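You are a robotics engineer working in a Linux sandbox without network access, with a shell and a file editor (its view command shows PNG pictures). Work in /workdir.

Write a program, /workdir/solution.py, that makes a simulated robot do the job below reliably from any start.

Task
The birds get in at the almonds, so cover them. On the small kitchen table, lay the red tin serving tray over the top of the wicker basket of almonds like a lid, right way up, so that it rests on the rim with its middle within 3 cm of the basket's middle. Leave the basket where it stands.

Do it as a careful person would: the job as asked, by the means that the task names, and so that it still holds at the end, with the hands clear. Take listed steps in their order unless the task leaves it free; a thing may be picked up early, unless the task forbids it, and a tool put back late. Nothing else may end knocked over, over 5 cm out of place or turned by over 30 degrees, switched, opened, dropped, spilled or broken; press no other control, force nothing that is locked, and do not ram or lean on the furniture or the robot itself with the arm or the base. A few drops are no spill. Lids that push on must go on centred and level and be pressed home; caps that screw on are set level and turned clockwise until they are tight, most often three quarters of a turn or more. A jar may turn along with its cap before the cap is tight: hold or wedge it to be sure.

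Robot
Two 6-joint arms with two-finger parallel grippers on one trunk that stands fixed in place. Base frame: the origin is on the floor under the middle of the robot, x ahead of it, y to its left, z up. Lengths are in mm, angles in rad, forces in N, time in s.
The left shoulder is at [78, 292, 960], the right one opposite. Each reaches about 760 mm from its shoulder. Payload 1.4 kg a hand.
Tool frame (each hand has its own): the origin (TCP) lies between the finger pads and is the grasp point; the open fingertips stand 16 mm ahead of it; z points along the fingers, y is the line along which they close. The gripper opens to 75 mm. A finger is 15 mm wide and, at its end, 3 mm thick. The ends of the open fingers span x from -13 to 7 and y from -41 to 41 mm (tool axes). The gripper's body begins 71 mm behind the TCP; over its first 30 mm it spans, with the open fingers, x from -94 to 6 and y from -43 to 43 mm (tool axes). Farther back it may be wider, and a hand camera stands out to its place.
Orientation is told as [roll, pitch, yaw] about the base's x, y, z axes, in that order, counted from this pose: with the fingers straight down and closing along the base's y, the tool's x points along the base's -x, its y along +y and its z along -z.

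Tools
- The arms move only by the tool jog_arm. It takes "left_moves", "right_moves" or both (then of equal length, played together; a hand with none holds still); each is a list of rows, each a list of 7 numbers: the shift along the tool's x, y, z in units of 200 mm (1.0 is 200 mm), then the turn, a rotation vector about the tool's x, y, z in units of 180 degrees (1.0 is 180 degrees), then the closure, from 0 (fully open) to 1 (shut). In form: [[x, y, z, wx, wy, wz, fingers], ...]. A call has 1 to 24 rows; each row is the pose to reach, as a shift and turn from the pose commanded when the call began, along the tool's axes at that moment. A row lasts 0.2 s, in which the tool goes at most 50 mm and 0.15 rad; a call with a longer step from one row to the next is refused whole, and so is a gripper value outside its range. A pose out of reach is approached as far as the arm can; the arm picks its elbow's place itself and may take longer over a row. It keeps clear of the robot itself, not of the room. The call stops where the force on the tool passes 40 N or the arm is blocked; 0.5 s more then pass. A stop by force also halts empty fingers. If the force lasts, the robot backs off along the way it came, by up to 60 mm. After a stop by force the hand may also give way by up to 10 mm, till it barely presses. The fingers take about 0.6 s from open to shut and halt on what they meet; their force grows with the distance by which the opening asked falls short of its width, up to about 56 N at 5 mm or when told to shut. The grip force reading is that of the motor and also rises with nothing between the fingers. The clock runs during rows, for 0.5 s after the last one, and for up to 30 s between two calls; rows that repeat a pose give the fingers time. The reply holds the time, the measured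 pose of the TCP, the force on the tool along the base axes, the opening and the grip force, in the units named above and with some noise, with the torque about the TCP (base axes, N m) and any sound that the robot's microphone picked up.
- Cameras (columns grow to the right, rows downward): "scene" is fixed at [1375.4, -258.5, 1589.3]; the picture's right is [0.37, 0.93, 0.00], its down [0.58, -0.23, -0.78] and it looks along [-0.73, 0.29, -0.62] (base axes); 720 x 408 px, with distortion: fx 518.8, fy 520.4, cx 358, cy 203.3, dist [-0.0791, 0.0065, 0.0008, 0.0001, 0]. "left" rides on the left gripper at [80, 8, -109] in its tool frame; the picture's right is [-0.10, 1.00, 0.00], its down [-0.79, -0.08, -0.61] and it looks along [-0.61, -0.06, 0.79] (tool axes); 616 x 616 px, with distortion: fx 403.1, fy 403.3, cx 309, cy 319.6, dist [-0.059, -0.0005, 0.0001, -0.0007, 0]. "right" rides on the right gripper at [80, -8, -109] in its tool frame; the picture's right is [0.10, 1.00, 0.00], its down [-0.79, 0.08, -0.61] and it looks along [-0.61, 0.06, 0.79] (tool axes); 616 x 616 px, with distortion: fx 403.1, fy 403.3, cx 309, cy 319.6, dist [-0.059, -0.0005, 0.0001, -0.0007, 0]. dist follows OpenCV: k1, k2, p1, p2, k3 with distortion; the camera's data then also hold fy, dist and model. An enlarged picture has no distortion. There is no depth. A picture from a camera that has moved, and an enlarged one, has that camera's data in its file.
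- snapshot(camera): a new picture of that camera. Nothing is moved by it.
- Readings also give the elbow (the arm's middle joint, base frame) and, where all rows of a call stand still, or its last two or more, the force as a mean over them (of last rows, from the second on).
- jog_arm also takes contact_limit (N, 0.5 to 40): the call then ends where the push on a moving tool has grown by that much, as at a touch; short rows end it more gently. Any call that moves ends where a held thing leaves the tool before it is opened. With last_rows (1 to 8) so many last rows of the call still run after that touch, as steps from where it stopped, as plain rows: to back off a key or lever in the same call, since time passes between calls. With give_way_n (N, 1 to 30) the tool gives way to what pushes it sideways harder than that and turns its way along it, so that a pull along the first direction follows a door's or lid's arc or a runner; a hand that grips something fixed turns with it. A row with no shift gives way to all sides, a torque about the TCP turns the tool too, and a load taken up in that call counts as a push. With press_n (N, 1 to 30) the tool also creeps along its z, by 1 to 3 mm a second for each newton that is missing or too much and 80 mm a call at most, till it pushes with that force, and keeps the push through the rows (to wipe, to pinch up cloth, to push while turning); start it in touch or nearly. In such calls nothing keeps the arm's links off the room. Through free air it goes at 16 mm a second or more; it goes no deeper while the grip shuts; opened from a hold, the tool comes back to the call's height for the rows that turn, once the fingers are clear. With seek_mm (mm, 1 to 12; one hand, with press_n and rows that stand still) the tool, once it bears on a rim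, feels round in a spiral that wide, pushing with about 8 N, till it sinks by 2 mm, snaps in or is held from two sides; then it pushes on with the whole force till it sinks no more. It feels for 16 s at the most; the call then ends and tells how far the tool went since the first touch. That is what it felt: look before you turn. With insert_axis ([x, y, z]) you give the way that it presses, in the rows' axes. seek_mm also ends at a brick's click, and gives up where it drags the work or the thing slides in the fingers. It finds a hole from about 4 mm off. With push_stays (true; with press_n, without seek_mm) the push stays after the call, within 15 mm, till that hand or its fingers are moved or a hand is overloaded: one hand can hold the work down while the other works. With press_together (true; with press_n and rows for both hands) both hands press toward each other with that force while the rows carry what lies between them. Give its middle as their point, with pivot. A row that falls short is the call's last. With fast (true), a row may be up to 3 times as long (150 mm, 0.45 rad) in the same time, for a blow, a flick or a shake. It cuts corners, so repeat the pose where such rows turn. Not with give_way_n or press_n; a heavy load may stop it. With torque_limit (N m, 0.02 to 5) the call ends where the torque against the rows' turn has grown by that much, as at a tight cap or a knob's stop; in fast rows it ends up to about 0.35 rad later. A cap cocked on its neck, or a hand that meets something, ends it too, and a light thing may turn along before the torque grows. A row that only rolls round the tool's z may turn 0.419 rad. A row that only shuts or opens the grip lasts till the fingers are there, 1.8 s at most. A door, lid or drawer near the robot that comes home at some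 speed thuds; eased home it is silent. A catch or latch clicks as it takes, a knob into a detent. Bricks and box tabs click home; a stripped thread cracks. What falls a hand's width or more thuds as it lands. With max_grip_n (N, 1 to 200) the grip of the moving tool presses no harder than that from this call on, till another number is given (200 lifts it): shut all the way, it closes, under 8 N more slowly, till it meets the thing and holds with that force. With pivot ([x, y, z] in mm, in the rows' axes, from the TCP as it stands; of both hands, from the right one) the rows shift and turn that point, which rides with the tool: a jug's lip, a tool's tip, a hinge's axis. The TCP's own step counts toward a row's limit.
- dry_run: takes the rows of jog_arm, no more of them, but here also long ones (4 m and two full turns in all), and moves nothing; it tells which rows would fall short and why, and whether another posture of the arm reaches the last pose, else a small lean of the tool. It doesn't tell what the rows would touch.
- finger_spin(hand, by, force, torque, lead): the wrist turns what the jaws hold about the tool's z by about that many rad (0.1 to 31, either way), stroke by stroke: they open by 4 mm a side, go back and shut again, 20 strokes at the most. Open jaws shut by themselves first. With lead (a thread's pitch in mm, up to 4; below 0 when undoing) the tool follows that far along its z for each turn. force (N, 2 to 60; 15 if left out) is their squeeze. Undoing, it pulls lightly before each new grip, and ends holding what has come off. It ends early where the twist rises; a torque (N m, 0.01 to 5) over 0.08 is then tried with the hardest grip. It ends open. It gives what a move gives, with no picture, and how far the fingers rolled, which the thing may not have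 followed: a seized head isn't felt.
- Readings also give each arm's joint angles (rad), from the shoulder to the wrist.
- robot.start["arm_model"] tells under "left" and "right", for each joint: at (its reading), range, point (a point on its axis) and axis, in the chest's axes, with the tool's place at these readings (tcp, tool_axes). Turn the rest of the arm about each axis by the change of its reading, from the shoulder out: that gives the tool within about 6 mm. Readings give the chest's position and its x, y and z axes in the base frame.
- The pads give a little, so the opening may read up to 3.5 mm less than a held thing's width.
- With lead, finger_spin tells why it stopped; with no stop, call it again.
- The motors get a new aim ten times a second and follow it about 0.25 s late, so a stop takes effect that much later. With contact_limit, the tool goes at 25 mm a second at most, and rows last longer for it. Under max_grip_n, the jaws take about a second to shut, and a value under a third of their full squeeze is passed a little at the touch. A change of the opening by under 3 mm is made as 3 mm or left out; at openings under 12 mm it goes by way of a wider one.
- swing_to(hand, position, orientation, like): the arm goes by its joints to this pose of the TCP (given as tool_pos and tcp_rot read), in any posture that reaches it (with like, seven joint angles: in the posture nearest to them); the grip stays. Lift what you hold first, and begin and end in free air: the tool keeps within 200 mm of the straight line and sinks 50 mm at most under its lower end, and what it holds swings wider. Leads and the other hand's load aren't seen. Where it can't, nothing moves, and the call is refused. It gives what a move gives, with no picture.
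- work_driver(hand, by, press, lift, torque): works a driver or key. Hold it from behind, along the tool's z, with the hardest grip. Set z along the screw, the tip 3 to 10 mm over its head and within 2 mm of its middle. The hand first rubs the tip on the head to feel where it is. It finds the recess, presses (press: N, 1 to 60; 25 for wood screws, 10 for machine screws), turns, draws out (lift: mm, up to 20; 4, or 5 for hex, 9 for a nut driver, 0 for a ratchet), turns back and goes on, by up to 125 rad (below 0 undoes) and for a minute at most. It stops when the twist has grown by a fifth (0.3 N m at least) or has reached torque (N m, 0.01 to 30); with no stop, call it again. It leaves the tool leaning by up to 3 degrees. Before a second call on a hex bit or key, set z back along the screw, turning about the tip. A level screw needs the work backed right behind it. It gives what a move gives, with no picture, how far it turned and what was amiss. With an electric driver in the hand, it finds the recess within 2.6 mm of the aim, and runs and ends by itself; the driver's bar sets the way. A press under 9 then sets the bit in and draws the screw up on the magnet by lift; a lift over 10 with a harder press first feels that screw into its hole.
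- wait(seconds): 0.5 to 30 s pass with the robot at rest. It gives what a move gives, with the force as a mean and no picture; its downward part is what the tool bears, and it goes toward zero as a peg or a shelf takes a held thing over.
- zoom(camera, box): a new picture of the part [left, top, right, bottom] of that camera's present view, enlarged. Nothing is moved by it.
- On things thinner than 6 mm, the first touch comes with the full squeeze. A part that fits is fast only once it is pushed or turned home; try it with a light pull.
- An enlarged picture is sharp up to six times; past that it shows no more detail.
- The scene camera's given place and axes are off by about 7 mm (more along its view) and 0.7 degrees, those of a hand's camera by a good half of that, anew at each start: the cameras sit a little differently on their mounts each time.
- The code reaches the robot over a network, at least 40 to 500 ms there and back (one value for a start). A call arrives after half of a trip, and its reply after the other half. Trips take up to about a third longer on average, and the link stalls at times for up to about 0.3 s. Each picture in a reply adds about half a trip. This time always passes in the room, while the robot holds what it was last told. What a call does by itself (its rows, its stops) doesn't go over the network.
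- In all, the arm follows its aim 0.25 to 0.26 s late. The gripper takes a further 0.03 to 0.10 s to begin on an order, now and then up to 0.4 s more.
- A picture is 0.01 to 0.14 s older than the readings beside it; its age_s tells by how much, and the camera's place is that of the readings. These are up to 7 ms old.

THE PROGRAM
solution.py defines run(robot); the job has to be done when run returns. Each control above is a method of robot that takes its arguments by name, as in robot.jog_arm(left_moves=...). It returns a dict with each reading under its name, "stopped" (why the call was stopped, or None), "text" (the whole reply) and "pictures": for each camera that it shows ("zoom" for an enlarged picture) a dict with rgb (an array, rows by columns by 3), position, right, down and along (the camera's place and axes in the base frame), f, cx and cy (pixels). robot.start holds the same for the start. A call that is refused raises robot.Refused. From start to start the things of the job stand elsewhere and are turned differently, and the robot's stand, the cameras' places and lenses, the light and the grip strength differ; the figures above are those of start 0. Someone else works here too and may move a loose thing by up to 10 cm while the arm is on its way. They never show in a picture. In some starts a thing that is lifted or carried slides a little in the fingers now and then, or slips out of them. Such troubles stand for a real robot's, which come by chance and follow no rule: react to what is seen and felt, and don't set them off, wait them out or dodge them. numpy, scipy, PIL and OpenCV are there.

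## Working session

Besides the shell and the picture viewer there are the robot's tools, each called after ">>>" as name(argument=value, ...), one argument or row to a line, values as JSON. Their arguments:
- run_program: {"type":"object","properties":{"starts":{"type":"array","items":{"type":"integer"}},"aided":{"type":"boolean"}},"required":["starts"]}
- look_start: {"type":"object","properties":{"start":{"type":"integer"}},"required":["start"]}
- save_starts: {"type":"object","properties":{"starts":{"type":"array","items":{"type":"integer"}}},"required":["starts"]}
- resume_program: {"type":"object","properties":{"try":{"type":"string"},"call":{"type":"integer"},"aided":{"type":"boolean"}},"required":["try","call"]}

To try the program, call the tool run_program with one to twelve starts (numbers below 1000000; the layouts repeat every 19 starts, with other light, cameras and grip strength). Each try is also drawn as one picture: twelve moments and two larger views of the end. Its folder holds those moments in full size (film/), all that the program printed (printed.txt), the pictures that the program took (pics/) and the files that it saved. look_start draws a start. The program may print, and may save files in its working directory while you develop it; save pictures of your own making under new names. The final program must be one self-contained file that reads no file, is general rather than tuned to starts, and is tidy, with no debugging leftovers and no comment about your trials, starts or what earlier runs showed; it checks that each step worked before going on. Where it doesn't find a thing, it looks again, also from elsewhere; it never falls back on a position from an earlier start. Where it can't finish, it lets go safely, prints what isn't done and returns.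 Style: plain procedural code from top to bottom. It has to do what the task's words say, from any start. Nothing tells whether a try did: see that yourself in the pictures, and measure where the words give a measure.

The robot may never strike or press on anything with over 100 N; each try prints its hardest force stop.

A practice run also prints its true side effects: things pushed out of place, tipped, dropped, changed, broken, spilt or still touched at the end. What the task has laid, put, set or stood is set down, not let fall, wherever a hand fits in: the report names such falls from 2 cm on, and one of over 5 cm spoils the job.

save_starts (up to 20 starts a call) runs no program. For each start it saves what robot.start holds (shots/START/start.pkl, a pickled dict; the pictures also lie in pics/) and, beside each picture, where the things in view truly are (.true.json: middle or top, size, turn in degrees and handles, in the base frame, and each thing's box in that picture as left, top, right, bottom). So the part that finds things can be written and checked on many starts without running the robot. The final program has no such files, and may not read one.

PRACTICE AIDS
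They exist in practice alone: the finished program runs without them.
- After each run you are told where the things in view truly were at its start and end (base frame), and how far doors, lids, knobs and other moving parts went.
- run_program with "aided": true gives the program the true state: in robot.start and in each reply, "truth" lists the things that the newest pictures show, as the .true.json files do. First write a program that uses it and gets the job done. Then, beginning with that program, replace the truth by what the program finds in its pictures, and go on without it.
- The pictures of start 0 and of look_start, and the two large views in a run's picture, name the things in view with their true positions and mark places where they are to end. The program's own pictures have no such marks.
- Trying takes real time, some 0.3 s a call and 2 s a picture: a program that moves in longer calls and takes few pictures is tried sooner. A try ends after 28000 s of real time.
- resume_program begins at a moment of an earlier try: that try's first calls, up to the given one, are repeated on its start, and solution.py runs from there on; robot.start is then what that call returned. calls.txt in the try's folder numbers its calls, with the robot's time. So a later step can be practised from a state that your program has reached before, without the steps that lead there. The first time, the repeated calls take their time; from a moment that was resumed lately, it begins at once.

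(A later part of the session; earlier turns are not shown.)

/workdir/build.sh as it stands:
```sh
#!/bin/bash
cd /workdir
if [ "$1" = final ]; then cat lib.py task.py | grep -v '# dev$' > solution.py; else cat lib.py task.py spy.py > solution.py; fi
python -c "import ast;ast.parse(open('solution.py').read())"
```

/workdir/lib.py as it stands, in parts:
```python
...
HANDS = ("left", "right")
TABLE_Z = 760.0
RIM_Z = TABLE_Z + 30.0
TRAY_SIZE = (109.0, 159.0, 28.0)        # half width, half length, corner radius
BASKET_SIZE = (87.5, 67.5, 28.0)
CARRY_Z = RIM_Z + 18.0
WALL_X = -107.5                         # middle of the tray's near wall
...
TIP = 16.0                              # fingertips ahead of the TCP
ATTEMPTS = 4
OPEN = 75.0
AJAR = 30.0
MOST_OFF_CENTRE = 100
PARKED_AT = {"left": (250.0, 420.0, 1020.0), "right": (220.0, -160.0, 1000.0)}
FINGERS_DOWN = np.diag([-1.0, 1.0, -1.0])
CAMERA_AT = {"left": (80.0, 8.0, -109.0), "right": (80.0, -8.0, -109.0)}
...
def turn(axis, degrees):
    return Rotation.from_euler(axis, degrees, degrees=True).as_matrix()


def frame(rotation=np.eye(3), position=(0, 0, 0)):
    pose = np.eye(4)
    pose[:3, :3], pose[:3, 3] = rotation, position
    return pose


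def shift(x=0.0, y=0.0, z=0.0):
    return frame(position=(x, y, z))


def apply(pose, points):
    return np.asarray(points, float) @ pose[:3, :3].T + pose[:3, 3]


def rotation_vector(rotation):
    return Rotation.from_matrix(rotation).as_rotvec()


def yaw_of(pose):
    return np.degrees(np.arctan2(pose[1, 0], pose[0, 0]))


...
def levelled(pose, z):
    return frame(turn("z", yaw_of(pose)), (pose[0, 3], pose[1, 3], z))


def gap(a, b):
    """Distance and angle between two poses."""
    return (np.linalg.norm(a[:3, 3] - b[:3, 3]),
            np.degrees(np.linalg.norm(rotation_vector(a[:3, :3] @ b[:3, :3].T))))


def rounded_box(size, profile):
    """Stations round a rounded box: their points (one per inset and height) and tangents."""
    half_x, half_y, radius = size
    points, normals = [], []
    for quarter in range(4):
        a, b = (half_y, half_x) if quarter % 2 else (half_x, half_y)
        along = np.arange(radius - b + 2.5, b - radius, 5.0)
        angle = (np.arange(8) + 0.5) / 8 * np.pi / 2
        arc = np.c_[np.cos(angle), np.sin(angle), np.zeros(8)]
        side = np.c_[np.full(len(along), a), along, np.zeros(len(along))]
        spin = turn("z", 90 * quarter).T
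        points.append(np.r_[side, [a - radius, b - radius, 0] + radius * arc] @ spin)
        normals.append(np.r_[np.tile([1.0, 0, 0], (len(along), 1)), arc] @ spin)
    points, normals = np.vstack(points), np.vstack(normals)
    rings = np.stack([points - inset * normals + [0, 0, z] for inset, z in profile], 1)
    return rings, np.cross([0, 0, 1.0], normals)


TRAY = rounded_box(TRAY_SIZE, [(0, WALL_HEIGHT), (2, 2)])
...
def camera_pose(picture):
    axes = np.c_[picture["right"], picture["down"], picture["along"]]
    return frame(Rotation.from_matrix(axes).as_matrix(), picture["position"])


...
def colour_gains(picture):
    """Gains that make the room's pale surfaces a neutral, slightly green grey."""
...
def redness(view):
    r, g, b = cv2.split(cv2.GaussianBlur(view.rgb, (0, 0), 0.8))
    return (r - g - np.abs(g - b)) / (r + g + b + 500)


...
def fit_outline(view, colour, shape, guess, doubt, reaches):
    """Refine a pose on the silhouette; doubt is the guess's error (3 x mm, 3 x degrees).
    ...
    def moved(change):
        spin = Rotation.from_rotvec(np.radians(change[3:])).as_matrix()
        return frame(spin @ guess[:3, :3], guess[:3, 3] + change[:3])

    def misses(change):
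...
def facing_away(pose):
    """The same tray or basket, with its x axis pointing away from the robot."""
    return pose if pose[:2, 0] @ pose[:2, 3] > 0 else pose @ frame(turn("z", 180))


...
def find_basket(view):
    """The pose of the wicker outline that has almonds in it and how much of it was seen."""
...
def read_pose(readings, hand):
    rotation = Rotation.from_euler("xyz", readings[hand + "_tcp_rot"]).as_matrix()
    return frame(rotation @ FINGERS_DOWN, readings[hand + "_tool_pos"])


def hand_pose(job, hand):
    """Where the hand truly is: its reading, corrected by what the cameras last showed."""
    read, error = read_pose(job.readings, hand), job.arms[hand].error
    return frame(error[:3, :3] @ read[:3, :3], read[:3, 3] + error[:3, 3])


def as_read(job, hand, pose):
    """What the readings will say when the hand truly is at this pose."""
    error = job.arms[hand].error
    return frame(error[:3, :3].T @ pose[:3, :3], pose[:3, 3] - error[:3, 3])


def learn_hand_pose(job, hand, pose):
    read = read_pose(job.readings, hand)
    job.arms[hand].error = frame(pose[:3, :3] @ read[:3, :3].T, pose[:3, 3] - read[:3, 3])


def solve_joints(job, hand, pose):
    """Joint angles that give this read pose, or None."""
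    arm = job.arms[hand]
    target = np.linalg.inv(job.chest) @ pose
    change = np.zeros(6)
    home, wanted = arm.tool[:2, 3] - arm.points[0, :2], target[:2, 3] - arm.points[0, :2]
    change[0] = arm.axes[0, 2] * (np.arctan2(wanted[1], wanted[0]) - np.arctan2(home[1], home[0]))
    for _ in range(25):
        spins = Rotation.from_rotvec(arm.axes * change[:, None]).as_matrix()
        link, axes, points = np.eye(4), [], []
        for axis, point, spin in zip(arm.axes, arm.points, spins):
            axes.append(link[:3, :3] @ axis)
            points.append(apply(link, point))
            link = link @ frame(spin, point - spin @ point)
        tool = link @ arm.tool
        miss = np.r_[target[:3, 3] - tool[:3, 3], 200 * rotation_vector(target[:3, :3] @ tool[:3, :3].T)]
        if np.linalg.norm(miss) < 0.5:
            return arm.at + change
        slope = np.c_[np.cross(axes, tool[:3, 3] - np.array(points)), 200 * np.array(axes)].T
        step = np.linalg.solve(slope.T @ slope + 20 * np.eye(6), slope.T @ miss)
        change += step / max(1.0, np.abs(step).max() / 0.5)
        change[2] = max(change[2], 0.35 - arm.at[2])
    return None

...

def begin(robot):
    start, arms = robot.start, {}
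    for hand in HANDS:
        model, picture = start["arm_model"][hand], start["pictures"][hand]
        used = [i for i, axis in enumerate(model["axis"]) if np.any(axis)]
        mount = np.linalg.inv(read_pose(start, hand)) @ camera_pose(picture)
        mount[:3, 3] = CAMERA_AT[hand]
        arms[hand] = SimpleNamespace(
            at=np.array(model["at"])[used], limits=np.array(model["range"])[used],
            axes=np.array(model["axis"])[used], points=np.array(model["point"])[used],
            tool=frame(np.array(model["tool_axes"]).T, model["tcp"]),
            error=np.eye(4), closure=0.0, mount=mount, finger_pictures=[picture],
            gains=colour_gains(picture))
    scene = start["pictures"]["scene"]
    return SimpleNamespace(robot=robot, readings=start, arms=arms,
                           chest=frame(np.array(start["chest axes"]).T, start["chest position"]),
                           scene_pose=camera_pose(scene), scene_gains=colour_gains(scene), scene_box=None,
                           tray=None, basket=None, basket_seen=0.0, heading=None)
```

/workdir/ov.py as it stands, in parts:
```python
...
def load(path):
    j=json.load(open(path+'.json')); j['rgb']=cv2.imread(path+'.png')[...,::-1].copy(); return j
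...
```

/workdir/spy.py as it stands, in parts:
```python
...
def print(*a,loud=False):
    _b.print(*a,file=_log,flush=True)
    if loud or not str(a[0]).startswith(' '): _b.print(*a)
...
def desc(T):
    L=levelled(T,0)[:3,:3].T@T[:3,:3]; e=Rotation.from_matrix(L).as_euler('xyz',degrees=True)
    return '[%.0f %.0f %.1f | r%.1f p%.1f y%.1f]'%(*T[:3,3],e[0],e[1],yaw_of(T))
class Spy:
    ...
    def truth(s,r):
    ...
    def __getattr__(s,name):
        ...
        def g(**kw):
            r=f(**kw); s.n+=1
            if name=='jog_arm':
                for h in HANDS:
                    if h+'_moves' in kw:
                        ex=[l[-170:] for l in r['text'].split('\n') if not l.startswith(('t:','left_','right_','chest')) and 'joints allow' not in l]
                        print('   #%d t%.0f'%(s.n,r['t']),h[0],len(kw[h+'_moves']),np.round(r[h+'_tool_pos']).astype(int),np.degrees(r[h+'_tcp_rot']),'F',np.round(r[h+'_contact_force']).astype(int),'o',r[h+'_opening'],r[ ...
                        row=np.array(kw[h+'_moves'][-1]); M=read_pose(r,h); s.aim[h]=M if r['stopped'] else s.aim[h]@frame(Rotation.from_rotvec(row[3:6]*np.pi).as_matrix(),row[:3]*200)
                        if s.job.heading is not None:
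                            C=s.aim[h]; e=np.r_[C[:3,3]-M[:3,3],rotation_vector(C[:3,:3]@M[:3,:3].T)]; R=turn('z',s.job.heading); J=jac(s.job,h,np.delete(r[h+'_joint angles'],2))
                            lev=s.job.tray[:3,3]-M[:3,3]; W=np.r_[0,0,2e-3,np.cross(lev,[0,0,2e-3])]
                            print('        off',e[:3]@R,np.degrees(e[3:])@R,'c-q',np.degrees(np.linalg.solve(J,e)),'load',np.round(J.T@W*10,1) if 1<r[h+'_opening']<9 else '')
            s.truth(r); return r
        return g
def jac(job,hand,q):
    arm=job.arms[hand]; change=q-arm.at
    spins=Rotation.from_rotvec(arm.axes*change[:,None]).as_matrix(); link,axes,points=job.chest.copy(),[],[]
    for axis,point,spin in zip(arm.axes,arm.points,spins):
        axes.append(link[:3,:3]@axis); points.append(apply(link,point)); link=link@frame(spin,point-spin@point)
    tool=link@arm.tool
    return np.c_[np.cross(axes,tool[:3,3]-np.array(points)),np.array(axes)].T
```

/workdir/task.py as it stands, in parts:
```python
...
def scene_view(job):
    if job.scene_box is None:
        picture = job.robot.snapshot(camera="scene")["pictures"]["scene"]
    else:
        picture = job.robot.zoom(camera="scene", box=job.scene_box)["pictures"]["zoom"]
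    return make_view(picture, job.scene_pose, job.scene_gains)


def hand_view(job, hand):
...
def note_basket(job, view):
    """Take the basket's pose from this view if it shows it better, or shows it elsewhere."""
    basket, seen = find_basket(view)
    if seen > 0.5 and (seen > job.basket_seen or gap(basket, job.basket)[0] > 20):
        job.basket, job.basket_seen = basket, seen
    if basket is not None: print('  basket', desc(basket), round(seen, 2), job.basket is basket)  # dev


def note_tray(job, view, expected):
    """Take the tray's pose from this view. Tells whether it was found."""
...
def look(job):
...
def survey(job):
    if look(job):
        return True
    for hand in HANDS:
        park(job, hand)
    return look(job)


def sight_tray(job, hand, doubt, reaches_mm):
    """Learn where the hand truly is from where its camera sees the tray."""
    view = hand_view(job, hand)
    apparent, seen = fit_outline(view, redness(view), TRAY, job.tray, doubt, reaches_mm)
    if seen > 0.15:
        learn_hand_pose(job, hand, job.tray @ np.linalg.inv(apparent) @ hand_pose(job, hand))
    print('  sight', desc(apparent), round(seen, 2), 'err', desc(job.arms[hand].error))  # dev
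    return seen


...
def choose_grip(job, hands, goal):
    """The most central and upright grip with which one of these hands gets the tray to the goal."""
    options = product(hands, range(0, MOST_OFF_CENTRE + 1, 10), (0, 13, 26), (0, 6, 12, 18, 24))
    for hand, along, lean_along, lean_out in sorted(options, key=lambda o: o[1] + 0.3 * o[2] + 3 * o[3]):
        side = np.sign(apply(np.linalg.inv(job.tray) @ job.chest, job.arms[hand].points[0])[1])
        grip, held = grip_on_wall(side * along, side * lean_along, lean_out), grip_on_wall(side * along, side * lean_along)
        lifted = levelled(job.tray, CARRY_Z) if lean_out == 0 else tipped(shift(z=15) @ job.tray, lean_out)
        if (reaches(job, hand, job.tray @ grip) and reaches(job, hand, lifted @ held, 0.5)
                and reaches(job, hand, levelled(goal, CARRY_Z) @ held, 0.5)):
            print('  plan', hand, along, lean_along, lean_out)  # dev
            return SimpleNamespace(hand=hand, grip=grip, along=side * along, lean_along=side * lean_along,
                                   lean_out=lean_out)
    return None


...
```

```bash
cd /workdir && for s in 1 4 12; do echo == $s; grep -E "plan|off|tip|TRUE tin" runs/010_start$s/log.txt | cut -c1-130 | sed 's/  */ /g'; done
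```

```text
== 1
 TRUE tin [434.0, -474.0, 771.0] 90.0 0 [760.0, 782.0]
 plan right 0 0 0
 off [1.4 0.5 1.9] [-0.8 -0.2 0. ] c-q [-0.5 0.6 -1. 0.7 -0.8 -0.5] load 
 off [-1.4 -0.9 -3.8] [ 0.5 0.6 -0.6] c-q [-0.4 0.6 0.2 -0.1 -0.2 0.2] load 
 plan right 0 0 0
 off [-1.9 -0.5 -2.7] [ 0.3 0.4 -0.4] c-q [-0.3 0.5 0. -0. 0.1 0.1] load 
 TRUE tin [464.0, -467.0, 771.0] 90.0 0 [760.0, 782.0]
 off [ 1.5 -2. 6. ] [-0.6 -0.6 -0.3] c-q [-0.1 -0.7 -0.6 0.5 0. 0.2] load 
 plan right 0 0 0
 off [ 1. 0.6 -2.4] [-0. 0.1 0.5] c-q [ 0.2 0.4 0. -0.3 0.1 -0.3] load 
 plan right 0 0 0
 off [-2.5 0.3 -5.7] [ 0.2 0.7 -0.7] c-q [-0.1 0.7 0.5 -0.4 0.2 0.5] load 
 off [-1.5 -0.4 -3.4] [ 0.3 0.2 -0.3] c-q [-0.3 0.5 0.2 -0.4 -0.1 0.1] load 
 off [-2.6 2.3 -4.9] [0.5 0.3 0. ] c-q [-0. 0.5 0.6 -0.6 -0.2 -0. ] load 
 tip [-105.8 -2.4 6.5]
 off [-2.1 2.2 -3.9] [ 0.5 0.3 -0.1] c-q [-0. 0.4 0.5 -0.4 -0.3 0.1] load [ 0. -8.1 -5. -1.1 -2.1 -0.1]
 TRUE tin [465.0, -468.0, 771.0] 90.0 0 [760.0, 782.0]
 off [12. -6. 12.5] [-1.3 -3.2 -0. ] c-q [-0.1 -1.9 -0.9 -0.6 -0.8 -0.1] load [ 0. -8.1 -5.3 -1.1 -2.1 -0.2]
 TRUE tin [450.0, -460.0, 795.0] 90.0 4 [774.0, 816.0]
 off [14.9 -3.8 14.4] [-0.5 -4.1 0. ] c-q [-0. -1.8 -1.1 -0.7 -1.9 -0.1] load [ 0. -7.7 -5.1 -0.7 -2. -0. ]
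 TRUE tin [461.0, -470.0, 816.0] 90.0 2 [800.0, 833.0]
 off [13.4 0.6 10.3] [ 0.3 -4. -0.1] c-q [ 0.1 -1.7 -0.3 -1.5 -2.1 0.1] load [ 0. -8.2 -6.3 -2. -0.7 0. ]
 TRUE tin [459.0, -405.0, 824.0] 90.0 1 [810.0, 839.0]
 off [13.3 2.5 9.4] [ 0.7 -4. -0.2] c-q [ 0.2 -1.8 -0. -1.8 -1.8 0.3] load [ 0. -7.8 -6.3 -2.1 -0.3 -0. ]
 TRUE tin [456.0, -336.0, 822.0] 90.0 0 [809.0, 834.0]
 off [14. 3.8 8.8] [ 1.2 -3.9 -0.3] c-q [ 0.1 -1.6 -0.3 -2. -1.3 0.3] load [ 0. -7.6 -6.3 -2.2 0.2 -0. ]
 TRUE tin [452.0, -266.0, 823.0] 90.0 0 [811.0, 835.0]
 off [15.3 6.1 9.1] [ 1.6 -3.8 0. ] c-q [ 0.2 -1.3 -0.6 -2.1 -1. 0.2] load [ 0. -7.5 -6.3 -2.2 0.2 -0. ]
 TRUE tin [447.0, -214.0, 815.0] 90.0 1 [801.0, 828.0]
 off [12.6 5.6 4.3] [ 1.5 -3. 0.3] c-q [ 0.1 -0.4 -0.3 -2.4 -1.1 -0.2] load [ 0. -7.5 -6.2 -2.2 -0.8 -0. ]
 TRUE tin [453.0, -211.0, 806.0] 90.0 1 [793.0, 819.0]
 off [10.6 5. 2.7] [ 1.3 -2.6 0.3] c-q [ 0.1 -0.3 -0.2 -2.3 -1. -0.2] load [ 0. -7.7 -6.2 -2.3 -0.8 -0.1]
 TRUE tin [450.0, -211.0, 802.0] 90.0 0 [789.0, 814.0]
 off [11.1 5.5 3.1] [ 1.6 -2.7 0.4] c-q [ 0.1 -0.3 -0.2 -2.4 -1.2 -0.3] load 
 TRUE tin [449.0, -212.0, 801.0] 90.0 0 [790.0, 812.0]
 off [1.8 1.2 5.8] [ 0.6 -0.8 0.2] c-q [-0.1 -0.8 -0.4 0.3 -0.5 -0.4] load 
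== 4
 TRUE tin [605.0, -65.0, 771.0] 135.0 0 [760.0, 782.0]
 plan right 0 0 0
 off [ 0.8 -1. 1.8] [-0.4 -0.2 -0.1] c-q [-0. 0. -0.5 0.2 -0.3 -0.2] load 
 off [ 0.2 -0.2 -3.4] [ 0.8 0.4 -0.4] c-q [-0.2 1.1 -1.2 0.8 -0.6 0.1] load 
 plan right 0 0 0
 off [-1.8 -2.6 -4.7] [-0.1 0.6 -0.7] c-q [-0.2 0.7 -0.4 0.1 0.4 0.5] load 
 off [-1.9 -2.1 -3.2] [-0.2 0.5 -0.4] c-q [-0.2 0.4 -0.1 -0. 0.4 0.2] load 
 off [-1.8 -1.2 -3.6] [-0. 0.5 0.1] c-q [-0.1 0.6 -0.3 0.1 0.3 -0.2] load 
 tip [-107.9 -1.4 5.4]
 off [-2. -1.2 -2.3] [-0. 0.6 0.1] c-q [-0.1 0.5 -0.6 0.5 0.3 -0.2] load [ 0. -11. -6.2 -1.2 -1.8 0. ]
 TRUE tin [605.0, -66.0, 771.0] 135.0 0 [760.0, 782.0]
 off [11.3 -4.7 16.2] [-1. -3.5 -0.1] c-q [-0.1 -1.7 -0.7 -1.1 -0.9 -0.1] load [ 0. -11. -6.2 -1.1 -1.8 -0.1]
 TRUE tin [593.0, -74.0, 792.0] 135.0 4 [771.0, 813.0]
 off [13.1 -2.9 22.7] [-0.6 -4.5 0. ] c-q [-0.1 -2.6 -0.2 -1.4 -1.8 -0.1] load [ 0. -10.7 -5.9 -0.9 -1.7 0. ]
 TRUE tin [603.0, -69.0, 812.0] 135.0 1 [798.0, 827.0]
 off [14.6 0.7 20.5] [-0.1 -4.7 -0.1] c-q [ 0.1 -2.5 0. -1.8 -1.8 0.3] load [ 0. -11.1 -6.7 -1.7 -0.3 0. ]
 TRUE tin [568.0, -16.0, 822.0] 135.0 1 [809.0, 836.0]
 off [14.6 1.4 19.4] [ 0.1 -4.4 -0.1] c-q [ 0.2 -2.2 -0.3 -1.7 -1.4 0.2] load [ 0. -10.9 -6.6 -1.6 -0. 0. ]
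 TRUE tin [532.0, 42.0, 821.0] 135.0 1 [809.0, 834.0]
 off [14.4 1.9 13.9] [ 0.3 -3.8 0.2] c-q [ 0.2 -1. -1.1 -1.6 -0.8 0. ] load [ 0. -11. -6.6 -1.6 0.2 0. ]
 TRUE tin [496.0, 101.0, 827.0] 135.0 0 [814.0, 839.0]
 off [13. 3.9 11.1] [ 0.6 -3.4 -0.2] c-q [ 0.3 -0.8 -0.9 -1.7 -0.6 0.5] load [ 0. -11.2 -6.6 -1.6 0.4 0. ]
 TRUE tin [462.0, 160.0, 824.0] 136.0 0 [812.0, 837.0]
 off [12.2 3.9 10.9] [ 0.9 -3.1 -0.1] c-q [ 0.1 -0.2 -1.9 -1. -0.6 0.3] load [ 0. -11.5 -6.7 -1.7 0.3 0. ]
 TRUE tin [435.0, 204.0, 820.0] 135.0 1 [808.0, 833.0]
 off [10.6 3.8 8.7] [ 0.9 -2.9 0. ] c-q [ 0.1 -1. 0.1 -2.2 -0.6 0.1] load [ 0. -11.9 -7. -2. -0.7 0. ]
 TRUE tin [436.0, 206.0, 801.0] 135.0 0 [789.0, 813.0]
 off [2.9 2.8 8.3] [ 0.4 -0.9 0.1] c-q [ 0.2 -0.5 -0.8 0.3 -0.3 0.1] load 
 TRUE tin [436.0, 206.0, 801.0] 135.0 0 [790.0, 812.0]
 off [1.1 2. 0.3] [ 0.2 0.5 -0. ] c-q [ 0.1 6.7 -13.5 7.3 -0.3 0.2] load 
== 12
 TRUE tin [682.0, 32.0, 771.0] 135.0 0 [760.0, 782.0]
 plan left 80 26 0
 off [-1.6 -0.1 0.8] [ 0.2 -0. 0.1] c-q [-0.2 -0.3 0.1 0.2 -0.2 -0.3] load 
 off [-0.4 -0.9 -3.7] [ 0.7 -0.1 -0.6] c-q [ 0.2 1.7 -2.4 1.3 0.1 -0.5] load 
 plan left 60 26 0
 off [-1.2 1.3 -6.9] [ 0.6 0.1 -0.7] c-q [ 0.1 0.6 0.2 -0.2 -0.3 -0.6] load 
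 off [-0.2 -1.4 -5.5] [-0.2 0. -0.5] c-q [-0. 0.6 0.1 -0.8 -0.3 -0.4] load 
 off [-1.6 -1.3 -6.7] [ 0.3 0.1 -0.3] c-q [ 0.2 1.2 -0.9 0. -0. -0.1] load 
 tip [-106.2 59.7 8.8]
 off [-1.6 1.4 -6.9] [ 1. 0.1 -0.2] c-q [ 0.1 1.2 -1.1 0.9 0.1 -0.1] load [ 0. -13.4 -8.6 -3.7 1.1 -1.1]
 TRUE tin [685.0, 33.0, 771.0] 135.0 0 [760.0, 782.0]
 off [ 3.3 -13. 15.4] [-3.1 -1.5 -0.1] c-q [ 0.2 -0.7 -1.4 -1.3 0.6 -0.2] load [ 0. -13.4 -8.6 -3.6 1.2 -1. ]
 TRUE tin [670.0, 39.0, 787.0] 135.0 5 [760.0, 814.0]
 off [ 7. -19.4 33.2] [-5.6 -2.8 -0.1] c-q [ 0.2 -2.7 -0.7 -2.6 1.2 -0.4] load [ 0. -13.1 -8.3 -3.3 1.3 -1. ]
 TRUE tin [673.0, 35.0, 793.0] 135.0 3 [771.0, 815.0]
 off [ 7.6 -18.7 33.2] [-5.5 -3.2 -0.1] c-q [ 0.3 -2.5 -0.8 -2.6 1.6 -0.7] load [ 0. -13.3 -8.6 -3.5 1.2 -1.1]
 TRUE tin [680.0, 31.0, 816.0] 135.0 1 [803.0, 829.0]
 off [ 11.7 -16.9 28. ] [-5.3 -3.4 -0.2] c-q [-0.2 -2.7 -0.2 -3. 1.4 -1.2] load [ 0. -13.4 -9.8 -5.1 1. -1.2]
 TRUE tin [627.0, 73.0, 816.0] 135.0 0 [804.0, 828.0]
 off [ 11. -17.1 23.3] [-4.9 -3.1 -0.3] c-q [-0.2 -2.2 -0.7 -2.6 1. -1.1] load [ 0. -12.2 -9.5 -5.1 0.7 -1. ]
 TRUE tin [580.0, 124.0, 818.0] 135.0 0 [806.0, 830.0]
 off [ 12.5 -17.5 18.9] [-4.8 -3.1 -0.3] c-q [-0.3 -1.8 -0.7 -2.9 0.6 -1.1] load [ 0. -10.9 -9.2 -5.1 0.4 -1. ]
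 TRUE tin [531.0, 175.0, 820.0] 135.0 0 [808.0, 832.0]
 off [ 12.2 -15.1 15.5] [-4.5 -3.3 -0.3] c-q [-0.3 -1.7 -0.2 -3.3 0.6 -1. ] load [ 0. -9.6 -8.5 -4.4 0.4 -1. ]
 TRUE tin [510.0, 201.0, 824.0] 135.0 0 [812.0, 836.0]
 off [ 12.3 -13.8 9.4] [-3.5 -2.9 -0.3] c-q [-0.4 -0.5 -0.5 -3.2 0.7 -1.1] load [ 0. -9. -7.7 -3.9 0.6 -1. ]
 TRUE tin [512.0, 202.0, 813.0] 135.0 1 [798.0, 829.0]
 off [ 12.5 -14.3 9.9] [-3. -2.9 -0.2] c-q [-0.3 -0.3 -1.1 -2.3 0.9 -1. ] load [ 0. -9. -7.7 -3.9 0.7 -1. ]
 TRUE tin [510.0, 204.0, 804.0] 135.0 1 [791.0, 818.0]
 TRUE tin [509.0, 204.0, 804.0] 135.0 1 [791.0, 818.0]
 off [ 5.5 -5.3 4.8] [-1.1 -1.4 -0.2] c-q [-0.1 -0.2 -0.5 -0.7 0.5 -0.6] load 
 TRUE tin [510.0, 205.0, 801.0] 134.0 0 [790.0, 812.0]
 off [-0. 1.7 2. ] [-0.3 0. -0.4] c-q [-0.3 -0.7 0.2 0.3 -0.5 -0.6] load 
```

```bash
cd /workdir && python - <<'EOF'
s=open('lib.py').read()
a=s.index('def gap(a, b):'); b=s.index('def rounded_box')
s=s[:a]+'''def difference(a, b):
    """The shift and the rotation vector (rad) that lead from pose b to pose a."""
    return np.r_[a[:3, 3] - b[:3, 3], rotation_vector(a[:3, :3] @ b[:3, :3].T)]


def displaced(pose, by):
    return frame(Rotation.from_rotvec(by[3:]).as_matrix() @ pose[:3, :3], pose[:3, 3] + by[:3])


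def distance(a, b):
    return np.linalg.norm(a[:3, 3] - b[:3, 3])


'''+s[b:]
s=s.replace('''        spin = Rotation.from_rotvec(np.radians(change[3:])).as_matrix()
        return frame(spin @ guess[:3, :3], guess[:3, 3] + change[:3])
''','''        return displaced(guess, np.r_[change[:3], np.radians(change[3:])])
''')
a=s.index('def hand_pose('); b=s.index('def begin(')
s=s[:a]+'''def hand_pose(job, hand):
    """Where the hand truly is: its reading, corrected by what the cameras last showed."""
    return displaced(read_pose(job.readings, hand), job.arms[hand].error)


def linkage(arm, joints):
    """The hand's read pose at these joint angles, and how it shifts and turns with each."""
    spins = Rotation.from_rotvec(arm.axes * (joints - arm.at)[:, None]).as_matrix()
    link, axes, points = arm.chest, [], []
    for axis, point, spin in zip(arm.axes, arm.points, spins):
        axes.append(link[:3, :3] @ axis)
        points.append(apply(link, point))
        link = link @ frame(spin, point - spin @ point)
    tool = link @ arm.tool
    return tool, np.c_[np.cross(axes, tool[:3, 3] - np.array(points)), axes].T


def solve_joints(arm, pose):
    """Joint angles that give this read pose, or None."""
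    home, wanted = linkage(arm, arm.at)[0][:3, 3] - arm.shoulder, pose[:3, 3] - arm.shoulder
    joints, weights = arm.at.copy(), np.repeat([1.0, 200.0], 3)
    joints[0] += arm.axes[0, 2] * (np.arctan2(wanted[1], wanted[0]) - np.arctan2(home[1], home[0]))
    for _ in range(20):
        tool, slope = linkage(arm, joints)
        miss, slope = weights * difference(pose, tool), weights[:, None] * slope
        if np.linalg.norm(miss) < 0.5:
            return joints
        step = np.linalg.solve(slope.T @ slope + 20 * np.eye(6), slope.T @ miss)
        joints += step / max(1.0, np.abs(step).max() / 0.5)
        joints[ELBOW] = max(joints[ELBOW], 0.3)
    return None


def reaches(arm, pose, elbow):
    """Whether the arm gets to this true pose with its elbow bent so far (rad) and no joint at its end."""
    joints = solve_joints(arm, displaced(pose, -arm.error))
    spare = (elbow - 0.3) / 4
    return (joints is not None and joints[ELBOW] > elbow
            and bool(np.all((joints > arm.limits[:, 0] + spare) & (joints < arm.limits[:, 1] - spare))))


def trailing(job, hand):
    """How far the soft arm now trails its command."""
    most = np.array([25, 25, 42, 0.13, 0.13, 0.05])
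    return np.clip(difference(job.arms[hand].command, read_pose(job.readings, hand)), -most, most)


def sag_under_tray(job, hand):
    """How far the arm will trail its command when it has lifted the tray."""
    arm = job.arms[hand]
    tool, slope = linkage(arm, np.array(job.readings[hand + "_joint angles"])[arm.used])
    force = np.array([0, 0, TRAY_WEIGHT])
    torques = slope.T @ np.r_[force, np.cross(job.tray[:3, 3] - tool[:3, 3], force)]
    return slope @ (JOINT_SOFTNESS * torques) + [0, 0, 7, 0, 0, 0]


def jog(job, hand, rows):
    """Play these rows, keeping track of the commanded pose. Tells whether they ran to their end."""
    arm = job.arms[hand]
    job.readings = job.robot.jog_arm(**{hand + "_moves": [[*row, arm.closure] for row in rows]})
    if job.readings["stopped"]:
        arm.command = read_pose(job.readings, hand)
        return False
    arm.command = arm.command @ displaced(np.eye(4), rows[-1] * ROW_UNITS)
    return True


def move(job, hand, pose, stride=30.0, lead=np.zeros(6)):
    """Ease straight to a true pose, stride mm a row, with the command leading it by lead."""
    arm = job.arms[hand]
    inward = (arm.shoulder - pose[:3, 3]) * [1, 1, 0]
    for short in range(0, 25, 4):
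        aim = shift(*(short * inward / np.linalg.norm(inward))) @ displaced(pose, lead)
        if reaches(arm, aim, 0.35):
            break
    else:
        print('  OUT OF REACH')  # dev
        return False
    if short: print('  short', short)  # dev
    step = difference(np.linalg.inv(arm.command) @ displaced(aim, -arm.error), np.eye(4))
    length = max(np.linalg.norm(step[:3]), 330 * np.linalg.norm(step[3:]), 1.0)
    count = int(min(length / stride + 3, 23))
    shares = np.sin(np.arange(1, count + 1) / count * np.pi / 2) ** 2 * min(1.0, 30 * count / length)
    return jog(job, hand, [share * step / ROW_UNITS for share in (*shares, shares[-1])])


def set_fingers(job, hand, opening):
    job.arms[hand].closure = 1 - opening / OPEN
    jog(job, hand, np.zeros((3, 6)))


def begin(robot):
    start, arms = robot.start, {}
    chest = frame(np.array(start["chest axes"]).T, start["chest position"])
    for hand in HANDS:
        model, picture = start["arm_model"][hand], start["pictures"][hand]
        used = [i for i, axis in enumerate(model["axis"]) if np.any(axis)]
        mount = np.linalg.inv(read_pose(start, hand)) @ camera_pose(picture)
        mount[:3, 3] = CAMERA_AT[hand]
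        arms[hand] = SimpleNamespace(
            used=used, at=np.array(model["at"])[used], limits=np.array(model["range"])[used],
            axes=np.array(model["axis"])[used], points=np.array(model["point"])[used],
            tool=frame(np.array(model["tool_axes"]).T, model["tcp"]),
            chest=chest, shoulder=apply(chest, model["point"][0]),
            command=read_pose(start, hand), closure=0.0, error=np.zeros(6),
            mount=mount, finger_pictures=[picture], gains=colour_gains(picture))
    scene = start["pictures"]["scene"]
    return SimpleNamespace(robot=robot, readings=start, arms=arms,
                           scene_pose=camera_pose(scene), scene_gains=colour_gains(scene), scene_box=None,
                           tray=None, heading=None, basket=None, basket_seen=0.0)


'''
s=s.replace('''MOST_OFF_CENTRE = 100
''','''ELBOW = 2
TRAY_WEIGHT = 2.0                       # N
JOINT_SOFTNESS = np.array([2, 2, 2, 12, 12, 12]) * 1e-5     # rad per N mm
ROW_UNITS = np.repeat([200.0, np.pi], 3)
''').replace("ATTEMPTS = 4","ATTEMPTS = 8")
open('lib.py','w').write(s)

s=open('task.py').read()
s=s.replace("gap(basket, job.basket)[0] > 20","distance(basket, job.basket) > 20")
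a=s.index('def sight_tray(')
s=s[:a]+'''def sight_tray(job, hand, close):
    """Learn where the hand truly is from where its camera sees the tray. Tells whether it saw it."""
    view = hand_view(job, hand)
    if close:
        doubt, spans = (5, 5, 2, 0.7, 0.7, 1.5), (15, 12, 8, 5, 3, 2)
    else:
        doubt, spans = (30, 30, 25, 6, 6, 6), (45, 35, 25, 15, 8, 5, 3, 2)
    apparent, seen = fit_outline(view, redness(view), TRAY, job.tray, doubt, spans)
    print('  sight', desc(apparent), round(seen, 2))  # dev
    if seen < (0.15 if close else 0.3):
        return False
    believed = hand_pose(job, hand)
    correction = difference(job.tray @ np.linalg.inv(apparent) @ believed, believed)
    if close:
        correction[:3] -= (correction[:3] @ job.tray[:3, 1]) * job.tray[:3, 1]
    job.arms[hand].error = difference(displaced(believed, correction), read_pose(job.readings, hand))
    print('  err', job.arms[hand].error * [1, 1, 1, 57.3, 57.3, 57.3])  # dev
    return True


# ---------------------------------------------------------------- planning

def grip_on_wall(along, lean_along, lean_out=0.0):
    """The hand's pose, in the tray's frame, with the near wall between its fingers."""
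    rotation = turn("y", -lean_out) @ turn("x", -lean_along) @ turn("z", -90) @ FINGERS_DOWN
    height = max(5.0, 2 + AJAR / 2 * np.sin(np.radians(lean_out))) + 5.5 * abs(np.sin(np.radians(lean_along)))
    return frame(rotation, (WALL_X, along, height)) @ shift(z=-TIP)


def tipped(pose, degrees):
    """This pose of the tray with its far side raised."""
    return pose @ shift(x=WALL_X) @ frame(turn("y", -degrees)) @ shift(x=-WALL_X)


def on_basket(job):
    return frame(turn("z", job.heading), (*job.basket[:2, 3], RIM_Z))


def beside_basket(job):
    """The place on the table, next to the basket and nearer to the robot, that a far tray is drawn to."""
    side = np.sign(apply(np.linalg.inv(on_basket(job)), job.tray[:3, 3])[1])
    return levelled(on_basket(job) @ shift(-55, side * (TRAY_SIZE[1] + BASKET_SIZE[1] + 25)), TABLE_Z)


def choose_grip(job, hands, tray, lift):
    """The most central and upright grip to lift the tray onto the basket, or to draw it in, or None."""
    if lift:
        poses = [levelled(tray, CARRY_Z), levelled(on_basket(job), CARRY_Z)]
        options = product(hands, range(0, 101, 10), (0, 14, 27), (0,))
    else:
        poses = [beside_basket(job)]
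        options = product(hands, range(0, 121, 20), (0, 27), (0, 8, 16, 24))
    for hand, along, lean_along, lean_out in sorted(options, key=lambda o: o[1] + 0.2 * o[2] + 10 * o[3]):
        arm = job.arms[hand]
        side = np.sign(apply(np.linalg.inv(tray), arm.shoulder)[1])
        along, lean_along = side * along, side * lean_along
        if (reaches(arm, tray @ grip_on_wall(along, lean_along, lean_out), 0.6)
                and all(reaches(arm, pose @ grip_on_wall(along, lean_along), 0.55) for pose in poses)):
            return SimpleNamespace(hand=hand, lift=lift, along=along, lean_along=lean_along, lean_out=lean_out)
    return None


def make_plan(job, hands):
    """Lift the tray from where it lies, unless drawing it in first gives a much more central grip."""
    plan = choose_grip(job, hands, job.tray, lift=True)
    needed = np.inf if plan is None else abs(plan.along)
    if needed > 50 and job.tray[2, 3] == TABLE_Z and distance(job.tray, beside_basket(job)) > 30:
        later = choose_grip(job, HANDS, beside_basket(job), lift=True)
        if later and abs(later.along) < needed - 25:
            plan = choose_grip(job, hands, job.tray, lift=False) or plan
    print('  plan', plan and vars(plan))  # dev
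    return plan


def viewpoint(job, plan):
    """A reachable pose above the grip from which the hand's camera looks across the tray."""
    side = np.sign(plan.lean_along)
    for extra in np.arange(0, 1.51, 0.1):
        grip = grip_on_wall(0, plan.lean_along * (0.4 + 0.6 * extra), plan.lean_out * (1 + extra) + 8 * extra)
        above = shift(WALL_X + 20 - 40 * extra, plan.along + 60 + 50 * side * extra, 120) @ frame(turn("z", 25))
        pose = levelled(job.tray, job.tray[2, 3]) @ above @ shift(x=-WALL_X) @ grip
        if reaches(job.arms[plan.hand], pose, 0.55):
            break
    print('  view extra', round(extra, 1))  # dev
    return pose


# ---------------------------------------------------------------- handling

def holding(job, hand):
    return job.arms[hand].closure == 1 and 1.0 < job.readings[hand + "_opening"] < 9.0


def park(job, hand):
    parked = frame(FINGERS_DOWN, PARKED_AT[hand])
    if distance(hand_pose(job, hand), parked) > 30:
        job.arms[hand].closure = 0.0
        move(job, hand, parked)


def tray_has_moved(job):
    before = job.tray
    return not look(job) or distance(before, job.tray) > 8


def hover(job, plan):
    """Bring the hand above the tray and find out where it truly is."""
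    job.arms[plan.hand].closure = 0.0
    return (move(job, plan.hand, viewpoint(job, plan)) and not tray_has_moved(job)
            and sight_tray(job, plan.hand, close=False))


def take_hold(job, plan):
    """Pinch the tray's near wall. Tells whether it is held as planned."""
    hand = plan.hand
    grip = job.tray @ grip_on_wall(plan.along, plan.lean_along, plan.lean_out)
    job.arms[hand].closure = 1 - AJAR / OPEN
    if not move(job, hand, grip @ shift(z=-45), 15) or tray_has_moved(job):
        return False
    sight_tray(job, hand, close=True)
    for back in (24, 0, 0):
        if not move(job, hand, grip @ shift(z=-back), 6, trailing(job, hand)):
            return False
        short = -apply(np.linalg.inv(grip), hand_pose(job, hand)[:3, 3])[2]
        print('  tip', apply(np.linalg.inv(job.tray) @ hand_pose(job, hand), [0, 0, TIP]))  # dev
        if short < 3:
            break
    if short > 8:
        return False
    set_fingers(job, hand, 0)
    expected = tipped(job.tray, plan.lean_out)
    return holding(job, hand) and note_tray(job, scene_view(job), expected) and distance(job.tray, expected) < 25


def steer(job, hand, pose, lead):
    """Move the held tray to this pose and see where it got to. Tells whether all went well."""
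    held = np.linalg.inv(hand_pose(job, hand)) @ job.tray
    print('  steer', desc(pose))  # dev
    moved = move(job, hand, pose @ np.linalg.inv(held), 8, lead)
    job.tray = hand_pose(job, hand) @ held
    view = scene_view(job)
    seen = note_tray(job, view, job.tray)
    b, bs = find_basket(view); print('  (basket', b is not None and desc(b), bs)  # dev
    print('  in hand', desc(np.linalg.inv(job.tray) @ hand_pose(job, hand) @ shift(z=TIP) @ frame(FINGERS_DOWN @ turn('z', 90))))  # dev
    return moved and seen and holding(job, hand)


def draw_in(job, hand):
    """Slide the held tray along the table, first toward the robot and then up to the basket."""
    goal = beside_basket(job)
    y = apply(np.linalg.inv(goal), job.tray[:3, 3])[1]
    for pose in (goal @ shift(y=y), goal):
        if not steer(job, hand, pose, np.zeros(6)):
            break


def carry(job, hand):
    """Lift the tray over the rim's height and bring it above the basket's middle."""
    goal, lead = on_basket(job), sag_under_tray(job, hand)
    print('  sag', lead[:3] @ goal[:3, :3], np.degrees(lead[3:]) @ goal[:3, :3])  # dev
    aim = apply(np.linalg.inv(goal), job.tray[:3, 3])[:2]
    for _ in range(16):
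        if not steer(job, hand, goal @ shift(*aim, CARRY_Z - RIM_Z), lead):
            return False
        here, lead = apply(np.linalg.inv(goal), job.tray[:3, 3])[:2], trailing(job, hand)
        if np.linalg.norm(here) < 8:
            return True
        if apply(job.tray, TRAY[0][:, 1])[:, 2].min() > RIM_Z + 6:
            way = -here * ([1, 0] if here[0] > 20 else 1)
            aim = here + way * min(1.0, 70 / np.linalg.norm(way))
    return False


def set_down(job, hand, goal):
    """Lower the held tray, then let its weight pass from the arm to what is under it."""
    for _ in range(2):
        if not steer(job, hand, goal, trailing(job, hand)) or job.tray[2, 3] < goal[2, 3] + 5:
            break
    if holding(job, hand):
        steer(job, hand, levelled(job.tray, goal[2, 3]), np.zeros(6))


def let_go(job, hand):
    """Open the fingers and draw them out upward."""
    if job.arms[hand].closure == 1:
        set_fingers(job, hand, 45)
    if hand_pose(job, hand)[2, 3] < RIM_Z + 70:
        move(job, hand, hand_pose(job, hand) @ shift(z=-70), 10)


def covers_basket(job, within):
    return job.tray[2, 3] == RIM_Z and np.linalg.norm(job.tray[:2, 3] - job.basket[:2, 3]) < within


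def run(robot):
    job = begin(robot)
    job.robot = Spy(robot, job)  # dev
    for _ in range(ATTEMPTS):
        if not survey(job) or covers_basket(job, 15):
            break
        plan = make_plan(job, HANDS)
        if plan is None:
            break
        hand = plan.hand
        park(job, "left" if hand == "right" else "right")
        plan = make_plan(job, HANDS) if hover(job, plan) else None
        if plan and plan.hand == hand and take_hold(job, plan):
            if not plan.lift:
                draw_in(job, hand)
            elif carry(job, hand):
                set_down(job, hand, on_basket(job))
        let_go(job, hand)
    print('covered', covers_basket(job, 25), np.linalg.norm(job.tray[:2, 3] - job.basket[:2, 3]))
'''
s=s.replace("def make_plan(job, hands):","def make_plan(job):").replace("choose_grip(job, hands, job.tray, lift","choose_grip(job, job.tray, lift").replace("choose_grip(job, HANDS, beside","choose_grip(job, beside").replace("def choose_grip(job, hands, tray, lift)","def choose_grip(job, tray, lift)").replace("product(hands,","product(HANDS,").replace("make_plan(job, HANDS)","make_plan(job)")
open('task.py','w').write(s)
s=open('spy.py').read()
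a=s.index("                        row=np.array"); b=s.index("            s.truth(r); return r")
s=s[:a]+"""                        row=np.array(kw[h+'_moves'][-1]); M=read_pose(r,h); s.aim[h]=M if r['stopped'] else s.aim[h]@frame(Rotation.from_rotvec(row[3:6]*np.pi).as_matrix(),row[:3]*200)
                        if s.job.heading is not None:
                            e=difference(s.aim[h],M); R=turn('z',s.job.heading); print('        off',e[:3]@R,np.degrees(e[3:])@R)
"""+s[b:s.index('def jac(')]
s=s.replace("l[-170:]","l[:110]")
open('spy.py','w').write(s)
EOF
./build.sh
cat > t11.py <<'EOF'
from solution import *
import pickle,json,time,builtins,solution,sys
solution.print=lambda *a:None
def f(job,p): return p and '%s %s s%d a%d o%d%s'%(p.hand[0],'lift' if p.lift else 'draw',p.along,p.lean_along,p.lean_out,'' if reaches(job.arms[p.hand],viewpoint(job,p),0.5) else '!')
for i in range(19):
    s=pickle.load(open(f'shots/{i}/start.pkl','rb')); job=begin(SimpleNamespace(start=s)); th=json.load(open(f'shots/{i}/pics/000_scene.true.json'))['things']
    T=facing_away(frame(turn('z',th[0]['yaw']-90),(*th[0]['centre'][:2],760))); job.basket=frame(turn('z',th[1]['yaw']),(*th[1]['centre'][:2],760)); job.heading=yaw_of(T)
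    t0=time.time(); out=[]
    for d in((0,0),(50,0),(100,0),(70,-50)):
        job.tray=T@shift(*d); out.append(f(job,make_plan(job)))
    job.tray=beside_basket(job)
    builtins.print(i,apply(np.linalg.inv(on_basket(job)),T[:3,3])[:2].round(),th[1]['centre'][:2],out,'|',f(job,make_plan(job)),round(time.time()-t0,1))
EOF
python t11.py
```

```text
0 [  10. -270.] [502.0, 205.0] ['l draw s80 a27 o0', 'l draw s100 a27 o0', 'l draw s120 a27 o0', 'l draw s120 a27 o16'] | l lift s50 a27 o0 2.6
1 [ -16. -264.] [450.0, -210.0] ['r lift s0 a0 o0', 'r lift s0 a0 o0', 'r lift s0 a0 o0', 'r lift s0 a0 o0'] | r lift s0 a0 o0 0.1
2 [ -42. -292.] [431.0, 205.0] ['l lift s30 a27 o0', 'l lift s40 a27 o0', 'l lift s50 a27 o0', 'l draw s100 a27 o0'] | r lift s0 a0 o0 0.8
3 [ -49. -308.] [431.0, 205.0] ['r lift s30 a0 o0', 'l lift s50 a27 o0', 'l draw s60 a27 o0', 'l draw s100 a27 o0'] | r lift s0 a0 o0 0.9
4 [ -68. -314.] [431.0, 205.0] ['r lift s0 a0 o0', 'r draw s0 a27 o0', 'l draw s60 a27 o0', 'r draw s0 a27 o8'] | r lift s0 a0 o0 0.9
5 [  -8. -315.] [467.0, 240.0] ['l draw s60 a27 o0', 'l draw s80 a27 o0', 'l draw s100 a27 o0', 'l draw s120 a27 o8'] | l lift s0 a27 o0 1.7
6 [   9. -245.] [502.0, 276.0] ['l lift s20 a27 o0', 'l lift s40 a27 o0', 'l draw s80 a27 o0', 'l draw s100 a27 o0'] | l lift s10 a27 o0 1.1
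7 [ -60. -319.] [467.0, 240.0] ['r draw s0 a27 o0', 'l draw s80 a27 o0', 'l draw s80 a27 o0', 'l draw s120 a27 o0'] | l lift s0 a27 o0 1.4
8 [   7. -266.] [467.0, 240.0] ['l lift s30 a27 o0', 'l lift s40 a27 o0', 'l draw s60 a27 o0', 'l draw s100 a27 o0'] | l lift s0 a27 o0 1.0
9 [  28. -308.] [431.0, 205.0] ['l draw s60 a27 o0', 'l draw s80 a27 o0', 'l draw s100 a27 o0', 'l draw s120 a27 o0'] | r lift s0 a0 o0 1.4
10 [ -57. -264.] [467.0, 240.0] ['l lift s10 a27 o0', 'l lift s20 a27 o0', 'l lift s30 a27 o0', 'l draw s80 a27 o0'] | l lift s0 a27 o0 0.6
11 [ -69. -267.] [502.0, 276.0] ['l lift s20 a27 o0', 'l lift s30 a27 o0', 'l lift s50 a27 o0', 'l draw s80 a27 o0'] | l lift s10 a27 o0 0.8
12 [   5. -250.] [502.0, 205.0] ['l lift s60 a27 o0', 'l lift s70 a27 o0', 'l draw s100 a27 o0', 'l draw s120 a27 o8'] | l lift s50 a27 o0 2.0
13 [ -63. -299.] [431.0, 205.0] ['r lift s0 a0 o0', 'l lift s40 a27 o0', 'l lift s50 a27 o0', 'r draw s0 a27 o8'] | r lift s0 a0 o0 0.7
14 [   8. -250.] [431.0, 205.0] ['l lift s0 a27 o0', 'l lift s10 a27 o0', 'l lift s30 a27 o0', 'l draw s60 a27 o0'] | r lift s0 a0 o0 0.5
15 [ -24. -270.] [467.0, 240.0] ['l lift s20 a27 o0', 'l lift s30 a27 o0', 'l lift s50 a27 o0', 'l draw s100 a27 o0'] | l lift s0 a27 o0 0.8
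16 [   4. -244.] [537.0, 240.0] ['l lift s70 a27 o0', 'l draw s80 a27 o0', 'l draw s120 a27 o0', 'l draw s120 a27 o16'] | l lift s60 a27 o0 2.4
17 [ -41. -256.] [467.0, 240.0] ['l lift s0 a27 o0', 'l lift s20 a27 o0', 'l lift s30 a27 o0', 'l draw s80 a27 o0'] | l lift s0 a27 o0 0.5
18 [ -74. -246.] [502.0, 276.0] ['l lift s0 a27 o0', 'l lift s10 a27 o0', 'l lift s30 a27 o0', 'l draw s60 a27 o0'] | l lift s10 a27 o0 0.5
```

```bash
cd /workdir && python - <<'EOF'
s=open('task.py').read()
s=s.replace('''    for hand, along, lean_along, lean_out in sorted(options, key=lambda o: o[1] + 0.2 * o[2] + 10 * o[3]):
''','''    ranked = sorted(options, key=lambda o: 20 * (o[0] != job.hand) + o[1] + 0.2 * o[2] + 10 * o[3])
    for hand, along, lean_along, lean_out in ranked:
''').replace("        hand = plan.hand\n        park(","        hand = job.hand = plan.hand\n        park(")
open('task.py','w').write(s)
s=open('lib.py').read()
s=s.replace("tray=None, heading=None,","hand=None, tray=None, heading=None,")
open('lib.py','w').write(s)
EOF
./build.sh
```

```text
(no output)
```

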